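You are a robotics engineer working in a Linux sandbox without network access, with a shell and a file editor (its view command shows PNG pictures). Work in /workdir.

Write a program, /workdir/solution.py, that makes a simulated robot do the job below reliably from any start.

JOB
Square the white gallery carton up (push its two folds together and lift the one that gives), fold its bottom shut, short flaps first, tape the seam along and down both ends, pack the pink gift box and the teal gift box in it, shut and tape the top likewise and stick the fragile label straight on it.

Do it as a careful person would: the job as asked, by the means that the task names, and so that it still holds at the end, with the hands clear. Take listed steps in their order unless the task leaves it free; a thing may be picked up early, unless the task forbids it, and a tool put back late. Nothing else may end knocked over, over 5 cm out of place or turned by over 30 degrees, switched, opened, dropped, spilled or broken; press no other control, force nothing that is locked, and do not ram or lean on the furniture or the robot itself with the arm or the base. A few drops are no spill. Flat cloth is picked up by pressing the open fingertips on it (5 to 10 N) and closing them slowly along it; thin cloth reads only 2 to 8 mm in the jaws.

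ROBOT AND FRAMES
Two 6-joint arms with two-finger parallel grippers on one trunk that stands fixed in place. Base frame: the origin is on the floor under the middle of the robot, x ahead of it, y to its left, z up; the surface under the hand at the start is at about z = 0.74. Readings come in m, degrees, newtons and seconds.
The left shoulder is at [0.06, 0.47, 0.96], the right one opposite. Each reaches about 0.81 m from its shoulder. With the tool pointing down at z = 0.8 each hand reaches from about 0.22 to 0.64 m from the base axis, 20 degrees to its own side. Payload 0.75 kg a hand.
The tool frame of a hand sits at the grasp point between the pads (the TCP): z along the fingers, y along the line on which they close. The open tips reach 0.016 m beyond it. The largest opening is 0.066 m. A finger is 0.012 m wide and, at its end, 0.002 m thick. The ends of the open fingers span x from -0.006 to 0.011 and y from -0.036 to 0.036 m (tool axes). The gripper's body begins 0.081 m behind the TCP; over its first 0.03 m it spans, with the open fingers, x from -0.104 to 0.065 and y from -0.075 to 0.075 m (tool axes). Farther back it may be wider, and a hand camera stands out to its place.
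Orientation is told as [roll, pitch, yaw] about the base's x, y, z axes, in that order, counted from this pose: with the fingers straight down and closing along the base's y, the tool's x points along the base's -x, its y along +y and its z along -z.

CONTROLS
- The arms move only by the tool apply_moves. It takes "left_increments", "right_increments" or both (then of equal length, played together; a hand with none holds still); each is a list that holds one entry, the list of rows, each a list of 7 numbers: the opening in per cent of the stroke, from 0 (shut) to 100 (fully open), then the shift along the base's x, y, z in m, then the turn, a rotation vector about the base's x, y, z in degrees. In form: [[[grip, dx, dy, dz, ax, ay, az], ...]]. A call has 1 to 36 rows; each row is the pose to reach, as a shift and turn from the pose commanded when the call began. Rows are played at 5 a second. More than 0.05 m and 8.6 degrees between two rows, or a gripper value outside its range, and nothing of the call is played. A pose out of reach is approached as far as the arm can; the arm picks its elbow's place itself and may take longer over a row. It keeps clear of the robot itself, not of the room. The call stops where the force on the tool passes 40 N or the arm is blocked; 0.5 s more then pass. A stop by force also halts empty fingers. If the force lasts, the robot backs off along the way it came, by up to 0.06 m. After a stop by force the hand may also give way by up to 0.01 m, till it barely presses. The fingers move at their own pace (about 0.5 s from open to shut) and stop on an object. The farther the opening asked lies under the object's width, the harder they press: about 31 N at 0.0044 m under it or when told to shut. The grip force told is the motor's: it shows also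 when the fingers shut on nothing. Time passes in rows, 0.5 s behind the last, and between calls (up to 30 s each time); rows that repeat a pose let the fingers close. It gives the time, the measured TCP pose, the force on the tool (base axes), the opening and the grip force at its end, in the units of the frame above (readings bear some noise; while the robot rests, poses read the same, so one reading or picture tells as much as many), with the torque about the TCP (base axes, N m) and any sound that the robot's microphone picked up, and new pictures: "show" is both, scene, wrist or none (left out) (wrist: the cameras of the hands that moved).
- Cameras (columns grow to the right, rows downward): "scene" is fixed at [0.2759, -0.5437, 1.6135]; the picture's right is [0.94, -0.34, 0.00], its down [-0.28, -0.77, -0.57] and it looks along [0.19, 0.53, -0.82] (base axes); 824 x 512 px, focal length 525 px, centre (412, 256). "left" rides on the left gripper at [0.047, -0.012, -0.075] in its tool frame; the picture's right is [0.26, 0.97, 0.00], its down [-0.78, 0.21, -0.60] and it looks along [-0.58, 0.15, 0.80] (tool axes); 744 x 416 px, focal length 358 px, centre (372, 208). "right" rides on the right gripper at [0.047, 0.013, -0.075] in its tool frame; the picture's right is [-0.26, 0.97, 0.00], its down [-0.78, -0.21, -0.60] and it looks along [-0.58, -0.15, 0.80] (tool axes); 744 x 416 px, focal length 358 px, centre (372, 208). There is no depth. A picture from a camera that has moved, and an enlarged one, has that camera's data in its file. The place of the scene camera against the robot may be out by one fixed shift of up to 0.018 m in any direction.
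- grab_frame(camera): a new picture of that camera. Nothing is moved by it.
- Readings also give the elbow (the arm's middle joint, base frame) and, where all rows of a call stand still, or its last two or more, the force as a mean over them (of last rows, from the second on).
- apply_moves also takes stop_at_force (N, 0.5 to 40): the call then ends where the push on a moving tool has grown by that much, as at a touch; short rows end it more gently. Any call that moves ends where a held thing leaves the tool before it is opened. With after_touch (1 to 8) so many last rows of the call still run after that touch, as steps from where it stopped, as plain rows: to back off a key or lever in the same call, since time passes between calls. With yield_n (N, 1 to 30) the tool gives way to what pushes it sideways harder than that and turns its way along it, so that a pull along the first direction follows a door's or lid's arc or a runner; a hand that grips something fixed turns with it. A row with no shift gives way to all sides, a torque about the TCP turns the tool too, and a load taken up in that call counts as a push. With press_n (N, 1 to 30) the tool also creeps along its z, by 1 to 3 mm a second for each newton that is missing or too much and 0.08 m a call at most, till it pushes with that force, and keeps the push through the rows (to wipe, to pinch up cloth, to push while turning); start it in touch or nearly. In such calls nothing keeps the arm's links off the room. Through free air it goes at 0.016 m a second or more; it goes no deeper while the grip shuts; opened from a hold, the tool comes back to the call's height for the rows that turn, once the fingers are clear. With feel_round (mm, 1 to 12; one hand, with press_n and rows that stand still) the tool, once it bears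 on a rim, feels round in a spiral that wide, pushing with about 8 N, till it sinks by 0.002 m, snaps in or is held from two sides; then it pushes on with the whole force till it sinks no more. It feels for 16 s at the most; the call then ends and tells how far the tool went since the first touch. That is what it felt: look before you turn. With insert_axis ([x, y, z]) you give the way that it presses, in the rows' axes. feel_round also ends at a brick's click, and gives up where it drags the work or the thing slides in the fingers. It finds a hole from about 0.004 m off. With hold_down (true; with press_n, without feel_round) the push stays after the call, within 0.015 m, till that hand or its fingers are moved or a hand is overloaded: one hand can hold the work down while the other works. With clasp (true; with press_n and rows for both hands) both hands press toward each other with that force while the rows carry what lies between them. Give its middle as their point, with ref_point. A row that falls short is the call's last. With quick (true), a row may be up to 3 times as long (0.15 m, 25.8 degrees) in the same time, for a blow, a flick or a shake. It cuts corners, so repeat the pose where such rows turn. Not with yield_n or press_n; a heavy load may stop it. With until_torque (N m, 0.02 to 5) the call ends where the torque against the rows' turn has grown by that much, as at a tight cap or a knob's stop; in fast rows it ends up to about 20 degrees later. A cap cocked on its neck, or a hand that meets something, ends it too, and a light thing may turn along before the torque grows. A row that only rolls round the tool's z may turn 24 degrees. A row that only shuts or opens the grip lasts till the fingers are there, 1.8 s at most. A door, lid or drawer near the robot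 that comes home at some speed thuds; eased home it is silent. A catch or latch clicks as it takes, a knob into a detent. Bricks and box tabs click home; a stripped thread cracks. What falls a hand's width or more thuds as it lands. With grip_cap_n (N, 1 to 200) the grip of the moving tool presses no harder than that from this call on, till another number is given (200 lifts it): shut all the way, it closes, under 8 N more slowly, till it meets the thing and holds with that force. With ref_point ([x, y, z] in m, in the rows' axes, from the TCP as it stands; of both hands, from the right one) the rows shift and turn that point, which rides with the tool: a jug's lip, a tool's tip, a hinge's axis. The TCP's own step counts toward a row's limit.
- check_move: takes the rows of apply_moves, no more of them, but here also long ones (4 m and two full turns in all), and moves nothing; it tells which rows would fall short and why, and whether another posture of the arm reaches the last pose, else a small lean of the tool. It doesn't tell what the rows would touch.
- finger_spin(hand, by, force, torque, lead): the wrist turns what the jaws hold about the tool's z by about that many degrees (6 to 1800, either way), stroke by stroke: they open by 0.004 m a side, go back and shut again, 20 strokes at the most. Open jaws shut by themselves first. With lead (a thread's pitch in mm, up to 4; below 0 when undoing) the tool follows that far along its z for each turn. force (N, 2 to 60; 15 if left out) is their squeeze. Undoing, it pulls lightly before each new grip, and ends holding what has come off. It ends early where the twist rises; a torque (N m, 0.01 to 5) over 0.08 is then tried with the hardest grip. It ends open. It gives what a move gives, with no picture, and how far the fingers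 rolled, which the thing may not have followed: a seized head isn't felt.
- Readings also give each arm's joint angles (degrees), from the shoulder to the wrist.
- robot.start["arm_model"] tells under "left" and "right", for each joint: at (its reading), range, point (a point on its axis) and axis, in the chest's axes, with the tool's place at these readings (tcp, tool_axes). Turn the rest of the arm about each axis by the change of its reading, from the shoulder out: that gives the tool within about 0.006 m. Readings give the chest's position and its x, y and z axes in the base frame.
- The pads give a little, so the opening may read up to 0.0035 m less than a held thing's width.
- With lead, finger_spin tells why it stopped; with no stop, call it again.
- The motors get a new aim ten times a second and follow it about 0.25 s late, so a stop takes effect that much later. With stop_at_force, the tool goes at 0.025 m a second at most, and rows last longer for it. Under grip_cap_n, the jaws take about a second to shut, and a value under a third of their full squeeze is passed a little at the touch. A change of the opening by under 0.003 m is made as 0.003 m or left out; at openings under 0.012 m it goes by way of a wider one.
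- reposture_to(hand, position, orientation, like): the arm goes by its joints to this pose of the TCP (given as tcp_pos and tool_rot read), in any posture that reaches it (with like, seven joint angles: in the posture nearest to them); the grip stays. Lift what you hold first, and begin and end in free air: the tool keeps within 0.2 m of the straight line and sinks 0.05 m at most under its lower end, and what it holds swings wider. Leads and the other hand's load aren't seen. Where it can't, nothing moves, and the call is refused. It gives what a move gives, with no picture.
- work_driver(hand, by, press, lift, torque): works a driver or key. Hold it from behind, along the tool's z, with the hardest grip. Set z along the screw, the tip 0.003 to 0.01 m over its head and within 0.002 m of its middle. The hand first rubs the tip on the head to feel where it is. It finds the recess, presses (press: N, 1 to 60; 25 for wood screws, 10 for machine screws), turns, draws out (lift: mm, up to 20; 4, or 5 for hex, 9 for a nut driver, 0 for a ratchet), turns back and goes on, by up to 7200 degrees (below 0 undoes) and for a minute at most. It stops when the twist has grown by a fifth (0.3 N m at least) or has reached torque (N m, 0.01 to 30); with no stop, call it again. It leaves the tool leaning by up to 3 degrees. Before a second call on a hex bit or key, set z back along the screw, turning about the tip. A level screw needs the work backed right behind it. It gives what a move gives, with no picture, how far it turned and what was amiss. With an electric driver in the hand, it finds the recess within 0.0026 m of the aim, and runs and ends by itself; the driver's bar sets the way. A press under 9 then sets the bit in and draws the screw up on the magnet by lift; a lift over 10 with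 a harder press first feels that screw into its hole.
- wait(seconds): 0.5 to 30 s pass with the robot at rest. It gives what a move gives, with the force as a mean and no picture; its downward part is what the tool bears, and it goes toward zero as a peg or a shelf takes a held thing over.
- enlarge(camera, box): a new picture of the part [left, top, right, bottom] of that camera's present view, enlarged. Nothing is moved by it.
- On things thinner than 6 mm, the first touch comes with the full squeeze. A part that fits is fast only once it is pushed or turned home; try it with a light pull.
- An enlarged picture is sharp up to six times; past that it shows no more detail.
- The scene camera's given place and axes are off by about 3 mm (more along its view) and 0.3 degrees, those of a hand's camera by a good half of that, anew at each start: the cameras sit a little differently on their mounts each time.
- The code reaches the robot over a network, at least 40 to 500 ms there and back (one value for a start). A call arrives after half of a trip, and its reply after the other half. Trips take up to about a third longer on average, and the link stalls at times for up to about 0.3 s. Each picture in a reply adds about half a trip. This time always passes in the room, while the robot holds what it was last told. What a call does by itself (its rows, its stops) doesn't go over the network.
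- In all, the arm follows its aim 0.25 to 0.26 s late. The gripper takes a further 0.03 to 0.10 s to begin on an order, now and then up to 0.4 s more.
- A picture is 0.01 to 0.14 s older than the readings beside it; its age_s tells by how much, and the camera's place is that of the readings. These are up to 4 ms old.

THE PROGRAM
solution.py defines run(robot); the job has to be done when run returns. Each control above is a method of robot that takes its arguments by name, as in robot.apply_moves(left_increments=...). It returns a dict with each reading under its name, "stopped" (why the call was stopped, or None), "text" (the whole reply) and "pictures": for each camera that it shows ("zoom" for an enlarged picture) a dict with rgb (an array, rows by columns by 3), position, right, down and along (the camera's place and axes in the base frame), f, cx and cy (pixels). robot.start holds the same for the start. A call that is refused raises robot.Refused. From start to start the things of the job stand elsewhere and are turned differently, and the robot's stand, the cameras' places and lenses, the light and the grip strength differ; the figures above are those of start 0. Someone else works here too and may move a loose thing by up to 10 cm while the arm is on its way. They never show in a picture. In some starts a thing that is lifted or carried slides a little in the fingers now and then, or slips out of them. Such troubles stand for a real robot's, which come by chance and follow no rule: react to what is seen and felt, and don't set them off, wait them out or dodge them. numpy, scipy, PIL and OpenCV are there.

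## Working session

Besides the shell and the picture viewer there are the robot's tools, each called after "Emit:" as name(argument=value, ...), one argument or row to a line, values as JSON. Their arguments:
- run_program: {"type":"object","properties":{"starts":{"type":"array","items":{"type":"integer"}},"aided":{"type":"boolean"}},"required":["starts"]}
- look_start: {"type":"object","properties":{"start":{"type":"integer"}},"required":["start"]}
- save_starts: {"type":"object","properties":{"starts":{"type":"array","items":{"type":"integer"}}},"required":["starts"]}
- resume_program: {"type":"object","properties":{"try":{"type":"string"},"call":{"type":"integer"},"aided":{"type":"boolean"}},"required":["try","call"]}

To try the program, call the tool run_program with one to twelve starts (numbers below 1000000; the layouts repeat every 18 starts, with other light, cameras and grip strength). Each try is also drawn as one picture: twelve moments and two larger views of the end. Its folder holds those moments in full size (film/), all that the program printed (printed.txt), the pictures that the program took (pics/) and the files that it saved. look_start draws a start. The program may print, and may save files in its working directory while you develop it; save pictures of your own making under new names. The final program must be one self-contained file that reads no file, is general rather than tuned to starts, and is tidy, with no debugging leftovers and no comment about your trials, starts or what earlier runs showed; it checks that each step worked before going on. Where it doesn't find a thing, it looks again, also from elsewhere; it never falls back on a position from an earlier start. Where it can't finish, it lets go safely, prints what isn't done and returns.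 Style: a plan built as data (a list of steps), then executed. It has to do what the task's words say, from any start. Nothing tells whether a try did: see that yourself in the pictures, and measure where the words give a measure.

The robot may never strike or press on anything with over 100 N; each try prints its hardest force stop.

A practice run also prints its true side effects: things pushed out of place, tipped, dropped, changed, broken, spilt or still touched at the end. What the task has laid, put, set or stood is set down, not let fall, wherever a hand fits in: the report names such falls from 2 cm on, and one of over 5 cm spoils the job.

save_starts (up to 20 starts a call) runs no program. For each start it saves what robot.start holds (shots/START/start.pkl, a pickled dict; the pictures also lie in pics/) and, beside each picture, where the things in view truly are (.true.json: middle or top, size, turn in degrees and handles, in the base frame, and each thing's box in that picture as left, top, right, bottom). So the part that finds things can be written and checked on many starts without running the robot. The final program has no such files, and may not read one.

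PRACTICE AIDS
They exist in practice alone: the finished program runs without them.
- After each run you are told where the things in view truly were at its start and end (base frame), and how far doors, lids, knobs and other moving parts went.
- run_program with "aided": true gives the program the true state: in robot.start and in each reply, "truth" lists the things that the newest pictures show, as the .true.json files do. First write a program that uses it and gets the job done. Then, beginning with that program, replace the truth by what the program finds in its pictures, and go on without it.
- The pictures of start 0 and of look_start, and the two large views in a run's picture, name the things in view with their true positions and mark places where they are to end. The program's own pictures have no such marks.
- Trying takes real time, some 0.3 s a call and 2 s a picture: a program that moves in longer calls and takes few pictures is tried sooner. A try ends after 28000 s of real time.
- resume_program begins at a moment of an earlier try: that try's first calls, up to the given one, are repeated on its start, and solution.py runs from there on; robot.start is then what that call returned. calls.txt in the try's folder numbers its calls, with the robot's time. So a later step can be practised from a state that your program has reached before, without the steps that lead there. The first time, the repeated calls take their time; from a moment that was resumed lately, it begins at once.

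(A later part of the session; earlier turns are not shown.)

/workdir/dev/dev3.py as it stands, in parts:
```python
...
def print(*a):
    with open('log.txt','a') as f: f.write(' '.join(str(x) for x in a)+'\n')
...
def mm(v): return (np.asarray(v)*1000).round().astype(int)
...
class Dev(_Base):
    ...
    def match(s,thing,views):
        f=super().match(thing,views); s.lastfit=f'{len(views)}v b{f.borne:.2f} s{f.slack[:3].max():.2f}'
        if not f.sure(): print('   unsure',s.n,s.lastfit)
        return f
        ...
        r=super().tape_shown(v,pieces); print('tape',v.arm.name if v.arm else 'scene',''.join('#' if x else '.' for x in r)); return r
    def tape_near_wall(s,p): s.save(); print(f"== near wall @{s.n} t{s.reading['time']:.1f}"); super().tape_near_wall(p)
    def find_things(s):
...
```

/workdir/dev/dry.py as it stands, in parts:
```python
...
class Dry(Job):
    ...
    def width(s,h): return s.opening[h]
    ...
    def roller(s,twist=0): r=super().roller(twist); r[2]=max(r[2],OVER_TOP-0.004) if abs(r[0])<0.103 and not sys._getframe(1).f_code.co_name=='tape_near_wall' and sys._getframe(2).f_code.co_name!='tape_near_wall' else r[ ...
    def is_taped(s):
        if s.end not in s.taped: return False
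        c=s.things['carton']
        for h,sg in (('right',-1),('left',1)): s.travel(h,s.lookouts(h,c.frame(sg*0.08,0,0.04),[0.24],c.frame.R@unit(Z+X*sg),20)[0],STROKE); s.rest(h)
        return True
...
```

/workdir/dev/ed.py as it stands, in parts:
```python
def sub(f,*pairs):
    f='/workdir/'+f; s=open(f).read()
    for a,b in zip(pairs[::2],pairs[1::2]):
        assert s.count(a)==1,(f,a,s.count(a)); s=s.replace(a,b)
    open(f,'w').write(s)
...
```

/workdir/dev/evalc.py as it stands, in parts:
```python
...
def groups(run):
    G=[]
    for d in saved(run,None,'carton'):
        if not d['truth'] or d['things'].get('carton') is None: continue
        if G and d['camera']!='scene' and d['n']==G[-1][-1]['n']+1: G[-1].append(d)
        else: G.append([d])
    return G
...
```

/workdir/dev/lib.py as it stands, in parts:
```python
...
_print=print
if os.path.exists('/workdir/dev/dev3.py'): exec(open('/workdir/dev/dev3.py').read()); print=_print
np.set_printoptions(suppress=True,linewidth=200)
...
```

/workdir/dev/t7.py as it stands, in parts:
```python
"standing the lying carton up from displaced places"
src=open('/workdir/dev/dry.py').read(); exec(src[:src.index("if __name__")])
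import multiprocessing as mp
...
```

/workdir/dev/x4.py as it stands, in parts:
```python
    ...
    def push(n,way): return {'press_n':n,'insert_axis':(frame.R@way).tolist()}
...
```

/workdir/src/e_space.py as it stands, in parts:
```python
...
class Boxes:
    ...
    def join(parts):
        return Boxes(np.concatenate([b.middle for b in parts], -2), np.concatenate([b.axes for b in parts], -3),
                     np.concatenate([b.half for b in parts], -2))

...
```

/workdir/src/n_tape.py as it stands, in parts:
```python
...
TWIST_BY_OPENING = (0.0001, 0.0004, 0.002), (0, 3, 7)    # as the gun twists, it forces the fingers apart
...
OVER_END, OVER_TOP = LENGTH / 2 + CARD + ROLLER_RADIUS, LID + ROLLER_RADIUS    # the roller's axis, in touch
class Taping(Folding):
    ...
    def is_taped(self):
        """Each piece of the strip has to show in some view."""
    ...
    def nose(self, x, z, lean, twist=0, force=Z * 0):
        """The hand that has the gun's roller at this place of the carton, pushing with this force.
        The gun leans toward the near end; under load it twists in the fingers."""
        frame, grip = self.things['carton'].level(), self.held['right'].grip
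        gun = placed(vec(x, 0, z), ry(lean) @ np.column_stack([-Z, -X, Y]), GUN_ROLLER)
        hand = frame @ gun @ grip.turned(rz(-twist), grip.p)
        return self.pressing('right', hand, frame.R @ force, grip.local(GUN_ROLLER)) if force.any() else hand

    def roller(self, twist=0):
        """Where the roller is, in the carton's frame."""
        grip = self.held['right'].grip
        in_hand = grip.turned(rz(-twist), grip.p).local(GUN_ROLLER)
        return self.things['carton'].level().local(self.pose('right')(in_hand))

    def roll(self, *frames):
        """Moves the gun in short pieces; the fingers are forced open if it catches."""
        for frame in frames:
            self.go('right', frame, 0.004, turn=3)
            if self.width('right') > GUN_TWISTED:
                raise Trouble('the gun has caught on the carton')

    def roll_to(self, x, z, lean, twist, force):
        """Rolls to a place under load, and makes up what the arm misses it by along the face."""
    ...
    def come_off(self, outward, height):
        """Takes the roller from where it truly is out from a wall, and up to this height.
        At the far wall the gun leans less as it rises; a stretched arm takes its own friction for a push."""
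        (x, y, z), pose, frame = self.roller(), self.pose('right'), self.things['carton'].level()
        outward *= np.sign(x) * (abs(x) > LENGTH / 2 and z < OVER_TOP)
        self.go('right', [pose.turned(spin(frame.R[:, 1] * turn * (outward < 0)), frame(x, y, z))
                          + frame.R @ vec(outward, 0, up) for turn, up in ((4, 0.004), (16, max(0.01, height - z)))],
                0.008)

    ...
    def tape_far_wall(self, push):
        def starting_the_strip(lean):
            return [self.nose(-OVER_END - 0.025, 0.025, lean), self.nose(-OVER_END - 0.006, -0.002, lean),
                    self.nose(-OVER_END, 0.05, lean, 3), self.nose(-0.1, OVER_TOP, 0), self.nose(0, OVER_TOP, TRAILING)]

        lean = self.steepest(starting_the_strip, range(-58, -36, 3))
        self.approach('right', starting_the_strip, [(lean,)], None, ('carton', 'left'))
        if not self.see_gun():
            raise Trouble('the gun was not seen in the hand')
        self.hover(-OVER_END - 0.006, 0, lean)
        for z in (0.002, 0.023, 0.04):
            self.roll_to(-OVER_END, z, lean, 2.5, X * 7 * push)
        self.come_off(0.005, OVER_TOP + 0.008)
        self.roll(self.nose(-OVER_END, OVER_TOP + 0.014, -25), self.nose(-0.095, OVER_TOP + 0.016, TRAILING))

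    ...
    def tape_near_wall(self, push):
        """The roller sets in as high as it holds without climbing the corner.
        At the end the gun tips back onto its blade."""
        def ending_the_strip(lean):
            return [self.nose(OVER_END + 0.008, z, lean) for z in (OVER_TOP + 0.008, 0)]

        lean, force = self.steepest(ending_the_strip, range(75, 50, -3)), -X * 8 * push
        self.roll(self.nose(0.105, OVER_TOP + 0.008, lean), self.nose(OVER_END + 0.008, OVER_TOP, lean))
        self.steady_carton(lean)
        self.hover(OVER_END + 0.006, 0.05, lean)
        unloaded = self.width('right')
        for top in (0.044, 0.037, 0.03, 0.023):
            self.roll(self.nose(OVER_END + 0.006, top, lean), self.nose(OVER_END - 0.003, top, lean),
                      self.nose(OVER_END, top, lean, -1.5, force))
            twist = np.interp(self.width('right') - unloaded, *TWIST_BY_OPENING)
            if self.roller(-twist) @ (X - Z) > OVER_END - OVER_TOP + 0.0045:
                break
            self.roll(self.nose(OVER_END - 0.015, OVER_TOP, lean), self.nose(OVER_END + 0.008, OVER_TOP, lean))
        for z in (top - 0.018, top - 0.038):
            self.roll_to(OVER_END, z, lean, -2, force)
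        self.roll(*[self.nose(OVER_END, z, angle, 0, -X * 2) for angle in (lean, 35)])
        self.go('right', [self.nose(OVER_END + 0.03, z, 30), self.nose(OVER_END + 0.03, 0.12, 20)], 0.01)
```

```bash
cd /workdir && dev/log 142 400 170 | grep -v "heard\|  gun " | grep -n "carrying\|^==\|strip\|tape \|STOP\|tipping\|:" | cut -c1-120 | head -60; dev/log 142 400 170 | sed -n 2,12p; dev/sounds 142
```

```text
3:== 5 fold the long flaps of the bottom @222 t449.1
6:== 6 tape the bottom @222 t449.1
7:   224 r carrying_the_carton [270, 1, 15, 0]
14:   262 r starting_the_strip [-58]
15:== near wall @299 t577.3
18:== 6 tape the bottom @329 t657.5
20:tape scene ############...###
21:tape right ###############...
22:tape left ############...###
23:== 7 turn the carton over @339 t678.8
25:   342 r tipping_the_carton []
28:== 7 turn the carton over @368 t742.0
30:   371 r carrying_the_carton [270, 1, 15, 180]
32:== 7 turn the carton over @383 t780.7
34:== 8 pack the pink gift box @383 t780.7
39:== 8 pack the pink gift box @403 t808.0
46:== 8 pack the pink gift box @434 t853.5
49:== 9 pack the teal gift box @439 t864.9
54:== 9 pack the teal gift box @460 t893.2
61:== 9 pack the teal gift box @492 t937.3
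64:== 10 stand the carton with its top up @497 t948.8
66:   500 r carrying_the_carton [90, 1, 0, 0]
68:== 10 stand the carton with its top up @511 t973.7
70:== 11 fold the short flaps of the top @511 t973.7
75:== 11 fold the short flaps of the top @534 t1021.5
79:== 12 fold the long flaps of the top @537 t1027.1
85:== 12 fold the long flaps of the top @562 t1081.9
88:== 13 tape the top @562 t1081.9
89:   564 r carrying_the_carton [270, 1, 30, 0]
96:   603 r starting_the_strip [-49]
97:== near wall @638 t1212.0
100:== 13 tape the top @667 t1288.5
102:tape scene ############....##
103:tape right ###############...
104:tape left ############....##
115:   716 r starting_the_strip [-49]
116:== near wall @752 t1440.0
119:== 13 tape the top @779 t1510.0
121:tape scene ############...###
122:tape right ###############...
123:tape left ############...###
124:== 14 put the gun back @789 t1530.0
126:== 15 lay the label on @789 t1530.0
133:== 15 lay the label on @817 t1574.2
138:== 16 press the label down @817 t1574.2
141:== 16 press the label down @829 t1611.5
resumed (np.float64(0.0006), -138, '/workdir/runs/138_start123/st/222.pkl')
== 5 fold the long flaps of the bottom @222 t449.1
  see 223 carton 1v b0.99 s0.06 T[ 438 -149  861] psi134 up1.00 sk-2 [93,43,93,44] [0,2,0,-1] | d[-7  5  0] r[0 0 0] sk0 [0,1,2,1] [1,-1,0,2]
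  fold 223 T[ 438 -149  861] psi134 up1.00 sk-2 [93,43,93,44] [0,2,0,-1] | d[-7  5  0] r[0 0 0] sk0 [0,1,2,2] [1,-1,0,1]
== 6 tape the bottom @222 t449.1
   224 r carrying_the_carton [270, 1, 15, 0]
  see 227 carton 2v b0.97 s0.05 T[ 438 -149  861] psi134 up1.00 sk-2 [93,43,93,44] [0,2,0,-1] | d[-7  5  0] r[0 0 0] sk0 [0,1,2,1] [1,0,0,1]
   237 r taking_the_gun [-7, 10]
  see 239 gun 2v b0.96 s0.05 T[ 451 -552  769] yaw-23.0 tilt0 d[-7  4  0] dyaw0.6
   251 l holding_the_flaps [0, 45]
  see 254 carton 2v b0.93 s0.19 T[ 415 -156  861] psi133 up1.00 sk-3 [93,42,93,44] [0,1,0,1] | d[-8  4  1] r[-1  0  0] sk-3 [-4,-1,0,1] [1,0,0,0]
142_start123   [-58 ..rrr.rrrrrrrr|.rrrS]  [-49 ..rrr.rrrrrrrr|.rrSrS]  [-49 ..rrr.rrrrrrrr|.rrrSrS]
```

```bash
cd /workdir && cat dev/x8.py; dev/log 142 400 170 | sed -n '/@562/,/@667/p' | cut -c1-150 | tail -24; dev/mk dev/x8.py GUN=1
```

```text
def experiment(g):
    g.tape_near_wall(1.0)
   603 r starting_the_strip [-49]
  gun 605 [-54 -18  -8] [ 1.   2.2 -0.1] [-8  5  0] 
  gun 607 [-54 -18  -7] [0.9 2.1 0.3] [-8  5  0] 
  TEXT 612 ['heard: rip']
  TEXT 613 ['heard: rip']
  TEXT 614 ['heard: rip']
  gun 620 [-64 -18  -7] [-0.9  3.5 -0.8] [-6  2 -7] 
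  TEXT 625 ['heard: rip']
  TEXT 626 ['heard: rip']
  TEXT 627 ['heard: rip']
  TEXT 628 ['heard: rip']
  TEXT 629 ['heard: rip']
  TEXT 634 ['heard: rip']
  TEXT 635 ['heard: rip']
  TEXT 636 ['heard: rip']
== near wall @638 t1212.0
   642 l steadying_the_carton [0.05, -0.045, 120, 50, 180]
  gun 646 [-57 -18  -6] [ 1.1 -0.8 -2.8] [-5  3  2] 
  TEXT 650 ['heard: rip']
  TEXT 656 ['heard: rip']
  TEXT 657 ['heard: snap, rip']
  TEXT 660 ['heard: snap']
   663 r laying_the_gun [-7, 10]
== 13 tape the top @667 t1288.5
built
```

Emit:
resume_program(
  try="142_start123",
  call=638,
  aided=true,
)

```text
start 123: the program ran to its end; ended at 1265 s after 40 calls; force stops 0; side effects: pk carton front top is still touched; pk gun is still touched; picture: runs/143_start123/film.png
truly, at the start (base frame, m): white gallery carton middle [0.42, -0.12, 0.742], turned -90.0 degrees; pink gift box middle [0.311, 0.145, 0.757], turned -89.0 degrees; white gallery carton inside top [0.375, -0.12, 0.813], turned -90.0 degrees; teal gift box middle [0.435, 0.158, 0.757], turned -94.0 degrees; fragile label middle [0.536, 0.142, 0.815], turned -86.0 degrees; white gallery carton back wall middle [0.42, -0.26, 0.751], turned to 178.0 degrees (shut 90.0, open 0.0); white gallery carton left wall middle [0.42, -0.09, 0.748], turned to 2.0 degrees (shut 90.0, open 0.0); white gallery carton front bottom flap middle [0.334, -0.12, 0.742], turned to 0.0 degrees (shut 90.0, open 0.0); white gallery carton back bottom flap middle [0.334, -0.26, 0.751], turned to 0.0 degrees (shut 90.0, open 0.0); white gallery carton left bottom flap middle [0.338, -0.09, 0.748], turned to 0.0 degrees (shut 90.0, open 0.0); label feeder middle [0.562, 0.144, 0.777], turned -86.0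 degrees; white gallery carton front top flap middle [0.506, -0.12, 0.742], turned to 0.0 degrees (shut 90.0, open 0.0); white gallery carton left top flap middle [0.502, -0.09, 0.748], turned to 0.0 degrees (shut 90.0, open 0.0); white gallery carton back top flap middle [0.506, -0.26, 0.751], turned to 0.0 degrees (shut 90.0, open 0.0); carton leaflet middle [0.766, -0.194, 0.873], turned -89.0 degrees
truly, at the end (base frame, m): white gallery carton middle [0.463, -0.118, 0.792], turned -50.0 degrees; fragile label middle [0.536, 0.142, 0.815], turned -86.0 degrees; white gallery carton left top flap middle [0.369, -0.114, 0.836], turned to 94.3 degrees (shut 90.0, open 0.0); white gallery carton front top flap middle [0.436, -0.141, 0.843], turned to 90.5 degrees (shut 90.0, open 0.0); red tape gun middle [0.311, -0.048, 1.065], turned -67.0 degrees; white gallery carton left wall middle [0.345, -0.088, 0.792], turned to 87.5 degrees (shut 90.0, open 0.0); white gallery carton back top flap middle [0.384, -0.191, 0.843], turned to 90.3 degrees (shut 90.0, open 0.0); white gallery carton right top flap middle [0.451, -0.218, 0.838], turned to 91.2 degrees (shut 90.0, open 0.0); white gallery carton back wall middle [0.356, -0.214, 0.792], turned to 92.5 degrees (shut 90.0, open 0.0); white gallery carton right wall middle [0.475, -0.245, 0.792], turned to 87.5 degrees (shut 90.0, open 0.0); label feeder middle [0.562, 0.144, 0.777], turned -86.0 degrees; carton leaflet middle [0.766, -0.194, 0.873], turned -89.0 degrees
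truly, parts that move: white gallery carton back wall turns from 90 (shut) to 0 (open) degrees: 178 at the start, 92.4 to 178 on the way, 92.5 at the end; white gallery carton left wall turns from 90 (shut) to 0 (open) degrees: 2 at the start, 2 to 87.6 on the way, 87.5 at the end; white gallery carton front bottom flap turns from 90 (shut) to 0 (open) degrees: 0 at the start, 0 to 90.5 on the way, 90 at the end; white gallery carton back bottom flap turns from 90 (shut) to 0 (open) degrees: 0 at the start, 0 to 90.4 on the way, 90 at the end; white gallery carton left bottom flap turns from 90 (shut) to 0 (open) degrees: 0 at the start, 0 to 92.9 on the way, 89.7 at the end; white gallery carton front top flap turns from 90 (shut) to 0 (open) degrees: 0 at the start, -0.8 to 90.5 on the way, 90.5 at the end; white gallery carton left top flap turns from 90 (shut) to 0 (open) degrees: 0 at the start, 0 to 156.8 on the way, 94.3 at the end; white gallery carton back top flap turns from 90 (shut) to 0 (open) degrees: 0 at the start, 0 to 90.4 on the way, 90.3 at the end
```

```bash
cd /workdir && dev/log 143 40 170; dev/log 138_start118 60 170 | sed -n '/near wall/,/laying/p'
```

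```text
#### 143_start123
resumed (np.float64(0.0007), -142, '/workdir/runs/142_start123/st/638.pkl')
== near wall @638 t1212.0
 640  carton [-9 -2 -2] roller [108 -10  72] read [108  -2  69] turn [-0.1  0.6  0. ] eff [0.1 1.7 3.3] w 0.0218
 642  carton [-9 -2 -2] roller [127  -9  65] read [126  -2  64] turn [-0.   0.2 -0.6] eff [0.5 1.4 2.7] w 0.0218
   644 l steadying_the_carton [0.05, -0.045, 120, 50, 180]
  gun 648 [-56 -17  -6] [ 0.9 -1.  -3.4] [-4  4  4] 
 650  carton [-9 -2 -2] roller [126   8  38] read [124   0  47] turn [ 0.7 -4.  -3.3] eff [0.2 0.6 3.1] w 0.0218
 655  carton [-9 -2 -2] roller [125   9  30] read [124   0  39] turn [ 0.8 -4.6 -3.4] eff [ 0.1 -0.2  1.4] w 0.0218
 657  carton [-9 -2 -2] roller [115   7  30] read [114   0  39] turn [ 0.7 -3.8 -3. ] eff [ 0.3 -0.2  1.4] w 0.0218
  TEXT 658 ['heard: rip']
 659  carton [-9 -2 -2] roller [105  10  40] read [102   1  53] turn [ 0.8 -4.6 -4.7] eff [-3.4 -0.3  0.2] w 0.022
 661  carton [-9 -2 -2] roller [109  10  44] read [103   0  59] turn [ 0.9 -4.8 -5.6] eff [-0.3  0.3  1.5] w 0.022
 663  carton [-9 -2 -2] roller [128   7  49] read [123   0  64] turn [ 0.8 -4.2 -5.3] eff [0.1 0.6 0.7] w 0.022
 665  carton [-9 -2 -2] roller [129   9  19] read [124   0  33] turn [ 0.9 -4.7 -5.5] eff [ 0.1 -0.4  0.9] w 0.022
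 667  carton [-9 -2 -2] roller [121   7  17] read [115   0  32] turn [ 0.8 -4.2 -5.5] eff [ 0.3 -1.   0.3] w 0.022
  TEXT 668 ['heard: rip']
 669  carton [-9 -2 -2] roller [107   7  27] read [101   0  44] turn [ 0.7 -3.9 -6.2] eff [-2.3 -0.8 -0.4] w 0.022
 671  carton [-9 -2 -2] roller [107   9   9] read [100  -1  26] turn [ 0.9 -4.8 -6. ] eff [-3.   1.   1.2] w 0.022
  TEXT 672 ['heard: rip, snap, rip']
 673  carton [-9 -2 -2] roller [106  12 -13] read [100   2   4] turn [ 0.9 -4.7 -6. ] eff [-2.5 -0.8  1. ] w 0.0221
 675  carton [-10  -2  -2] roller [118  10 -21] read [111   0  -6] turn [ 0.9 -4.9 -6. ] eff [0.7 0.2 1.9] w 0.0221
 677  carton [-10  -2  -2] roller [121   7  -8] read [108  -1  -1] turn [ 0.7 -4.  -6.3] eff [ 0.8 -0.3  0.5] w 0.022
  TEXT 678 ['heard: snap']
end call 678 real 77 cpu 2
== near wall @320 t640.8
 323  carton [-2  2 -1] roller [111   0  69] read [108   3  69] turn [-0.2  1.1 -1.1] eff [ 0.4 -3.1  1.3] w 0.0217
 325  carton [-2  2 -1] roller [130   0  61] read [126   2  63] turn [-0.1  0.6 -1.4] eff [ 0.6 -2.8  0.5] w 0.0217
   327 l steadying_the_carton [0.05, -0.045, 130, 50, 180]
  gun 331 [-48 -17   0] [-0.8  0.5 -0.5] [ 0  5 -2] 
 333  carton [-2  2 -1] roller [122   0  46] read [125  -1  46] turn [-0.1  0.7 -0.3] eff [ 0.3 -0.4  2.4] w 0.0217
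 338  carton [-2  2 -1] roller [120   3  41] read [123   2  40] turn [-0.1  0.5 -0.4] eff [ 0.2 -1.9  0.3] w 0.0217
 340  carton [-2  2 -1] roller [112   3  41] read [115   1  39] turn [-0.   0.3 -0.1] eff [-0.4 -0.9  0.9] w 0.0218
  TEXT 341 ['heard: rip']
 342  carton [-2  2 -1] roller [113   5  38] read [108   2  50] turn [-0.   0.1 -5.1] eff [-5.7 -0.8  1. ] w 0.0226
  TEXT 343 ['heard: rip']
 344  carton [-2  2 -1] roller [112   4  20] read [108   2  32] turn [-0.   0.1 -5. ] eff [-5.3 -1.3  0.6] w 0.0226
  TEXT 345 ['heard: rip']
 346  carton [-2  2 -1] roller [111   5   0] read [107   2  12] turn [-0.   0.2 -5. ] eff [-5.2 -1.4  0.8] w 0.0226
 348  carton [-2  2 -1] roller [117   4 -10] read [112   2   4] turn [-0.   0.1 -5.8] eff [ 0.1 -1.3  0.2] w 0.0227
 350  carton [-2  2 -1] roller [121   3   2] read [109   1   7] turn [-0.1  0.6 -5.5] eff [-0.3 -1.7 -1.5] w 0.0226
  TEXT 351 ['heard: snap']
   354 r laying_the_gun [-7, 19]
```

```bash
cd /workdir && python3 - <<'E'
import glob,re,numpy as np
for f in sorted(glob.glob('runs/1[0-4]*/log.txt')):
    rows=[];rip=False
    for l in open(f):
        if 'heard' in l and 'rip' in l: rip=True
        m=re.match(r' (\d+)  carton \[(.*?)\] roller \[(.*?)\] read \[(.*?)\] turn \[(.*?)\] eff \[(.*?)\] w (\S+)',l)
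        if m:
            c,r,rd,t,e=[np.array(x.split(),float) for x in m.groups()[1:6]]; r=r-c
            if 108<abs(r[0])<118.5 and r[2]<52 and abs(e[0])>1.5: rows.append(f"{rd[0]:.0f}/z{r[2]:.0f}/{e[0]:.1f}/t{t[2]:.0f}/w{float(m.group(7))*1e4-200:.0f}{'r' if rip else ''}")
            rip=False
    if rows: print(f[5:17],' '.join(rows[:12]))
E
```

```text
103_start3/l -109/z7/5.6/t3/w17r -109/z24/5.6/t3/w20r 117/z40/-1.6/t1/w17r 113/z41/-6.9/t-1/w17 109/z31/-6.3/t-1/w20 109/z11/-6.0/t-1/w20r
104_start4/l -109/z11/6.1/t3/w18r -108/z24/5.8/t4/w21r -102/z41/2.0/t4/w18r -90/z46/5.6/t9/w28 119/z41/-1.7/t3/w18 108/z41/-5.6/t-2/w28r 107/z22/-5.9/t-4/w28r 108/z4/-6.4/t-3/w31r -108/z6/7.3/t4/w18r -107/z21/6.8/t6/w21r -106/z46/6.5/t5/w21r -101/z40/2.8/t5/w18r
111_start8/l -111/z1/6.2/t3/w19r -110/z16/5.9/t5/w20r -110/z34/5.8/t4/w21r 109/z45/-6.0/t-2/w20r 108/z26/-5.7/t-3/w21r 107/z3/-5.2/t-3/w22r
127_start111 -110/z-1/6.2/t3/w24r -108/z9/4.8/t5/w28 -108/z14/4.8/t5/w28r -108/z27/4.5/t6/w28 -108/z34/4.3/t5/w28r -107/z5/6.4/t5/w21r -103/z14/5.4/t8/w28r -103/z33/5.0/t8/w28r 118/z43/-1.7/t1/w18 109/z39/-7.5/t-5/w31r 109/z17/-6.5/t-5/w31r 107/z22/-6.5/t-5/w31
127_start114 -110/z2/5.7/t2/w20r -109/z17/5.5/t4/w20r -109/z33/5.5/t4/w20r 112/z46/-7.2/t-2/w20r 111/z29/-6.8/t-3/w20r 110/z7/-6.5/t-3/w20r
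127_start117 -111/z6/6.9/t1/w20r -110/z20/6.5/t2/w20r -110/z25/6.1/t2/w20 -110/z38/6.0/t2/w20r -109/z43/5.8/t2/w20 111/z39/-7.3/t-2/w20r 110/z24/-6.8/t-1/w20r 110/z4/-6.4/t-2/w20r
133_start111 107/z39/-4.6/t-5/w31r 107/z18/-4.4/t-4/w31r 107/z-1/-4.6/t-4/w31r
138_start118 -111/z12/6.6/t1/w21r -108/z21/6.0/t3/w26r -108/z37/5.7/t4/w27r 108/z39/-5.7/t-5/w26r 108/z21/-5.3/t-5/w26r 107/z1/-5.2/t-5/w26r
143_start123 102/z42/-3.4/t-5/w20r 101/z29/-2.3/t-6/w20r 100/z11/-3.0/t-6/w20 100/z-11/-2.5/t-6/w21r
```

```bash
cd /workdir && python3 - <<'E'
exec(open('dev/ed.py').read())
sub('src/n_tape.py','''    def roll(self, *frames):''','''    def wall_felt(self, way, unloaded):
        """How far out and how high the roller is while it presses on the far wall (way -1) or the near one (1).
        Unloaded is the opening of the fingers before it did."""
        x, _, z = self.roller(-way * np.interp(self.width('right') - unloaded, *TWIST_BY_OPENING))
        return way * x, z

    def roll(self, *frames):''','''        for z in (0.002, 0.023, 0.04):
            self.roll_to(-OVER_END, z, lean, 2.5, X * 7 * push)
''','''        unloaded, force = self.width('right'), X * 7 * push
        self.roll_to(-OVER_END, 0.002, lean, 2.5, force)
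        wall = np.clip(self.wall_felt(-1, unloaded)[0] + 0.002, OVER_END - 0.008, OVER_END)
        for z in (0.002, 0.023, 0.04):
            self.roll_to(-wall, z, lean, 2.5, force)
''','''            twist = np.interp(self.width('right') - unloaded, *TWIST_BY_OPENING)
            if self.roller(-twist) @ (X - Z) > OVER_END - OVER_TOP + 0.0045:
                break
''','''            out, up = self.wall_felt(1, unloaded)
            if out - up > OVER_END - OVER_TOP + 0.0045:
                break
''','''        for z in (top - 0.018, top - 0.038):
            self.roll_to(OVER_END, z, lean, -2, force)
        self.roll(*[self.nose(OVER_END, z, angle, 0, -X * 2) for angle in (lean, 35)])
''','''        wall = np.clip(out + 0.002, OVER_END - 0.008, OVER_END)
        for z in (top - 0.005, top - 0.02, top - 0.038):
            self.roll_to(wall, z, lean, -2, force)
        self.roll(*[self.nose(wall, z, angle, 0, -X * 2) for angle in (lean, 35)])
''','''At the far wall the gun leans less as it rises; a stretched arm takes its own friction for a push."""''','''At the far wall the gun leans less as it rises, which eases the stretched arm."""''')
sub('dev/dry.py',"    def is_taped(s):","    def wall_felt(s,way,u): return OVER_END,0.04\n    def is_taped(s):")
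sub('dev/dev3.py',"    def tape_near_wall(s,p):","""    def wall_felt(s,*a): r=super().wall_felt(*a); print('  gun felt',mm(r),round((s.width('right')-a[1])*1000,1)); return r
    def tape_near_wall(s,p):""")
E
time python3 dev/dry.py 2>&1 | cut -c1-250; dev/mk dev/plan.py PATIENCE=8
```

```text
1 ok [(0.34, 'laying_the_label')] ['slide:62 l-pink gift box -9', 'slide:63 l-pink gift box -2']
0 ok [(0.38, 'relaying_a_box')] ['push_wall:128 l-trunk 3']
2 ok [] ['slide:62 l-pink gift box -5', 'slide:63 l-pink gift box -5']
3 ok [] []
4 ok [] ['push_wall:128 l-trunk 3']
5 ok [] []
6 ok [] []
7 ok [] []
8 ok [] []
9 ok [(0.37, 'relaying_a_box')] []
10 ok [] []
11 ok [] []
12 ok [] ['push_wall:128 l-trunk 3']
13 ok [(0.32, 'laying_the_label'), (0.38, 'relaying_a_box')] ['slide:62 l-teal gift box -10', 'slide:63 l-teal gift box -9']
14 ok [] ['push_wall:128 l-trunk 3']
15 ok [] ['push_wall:128 l-trunk 3']
16 ok [] []
17 ok [] []
built
real	1m56.561s
user	3m38.167s
sys	0m3.065s
```

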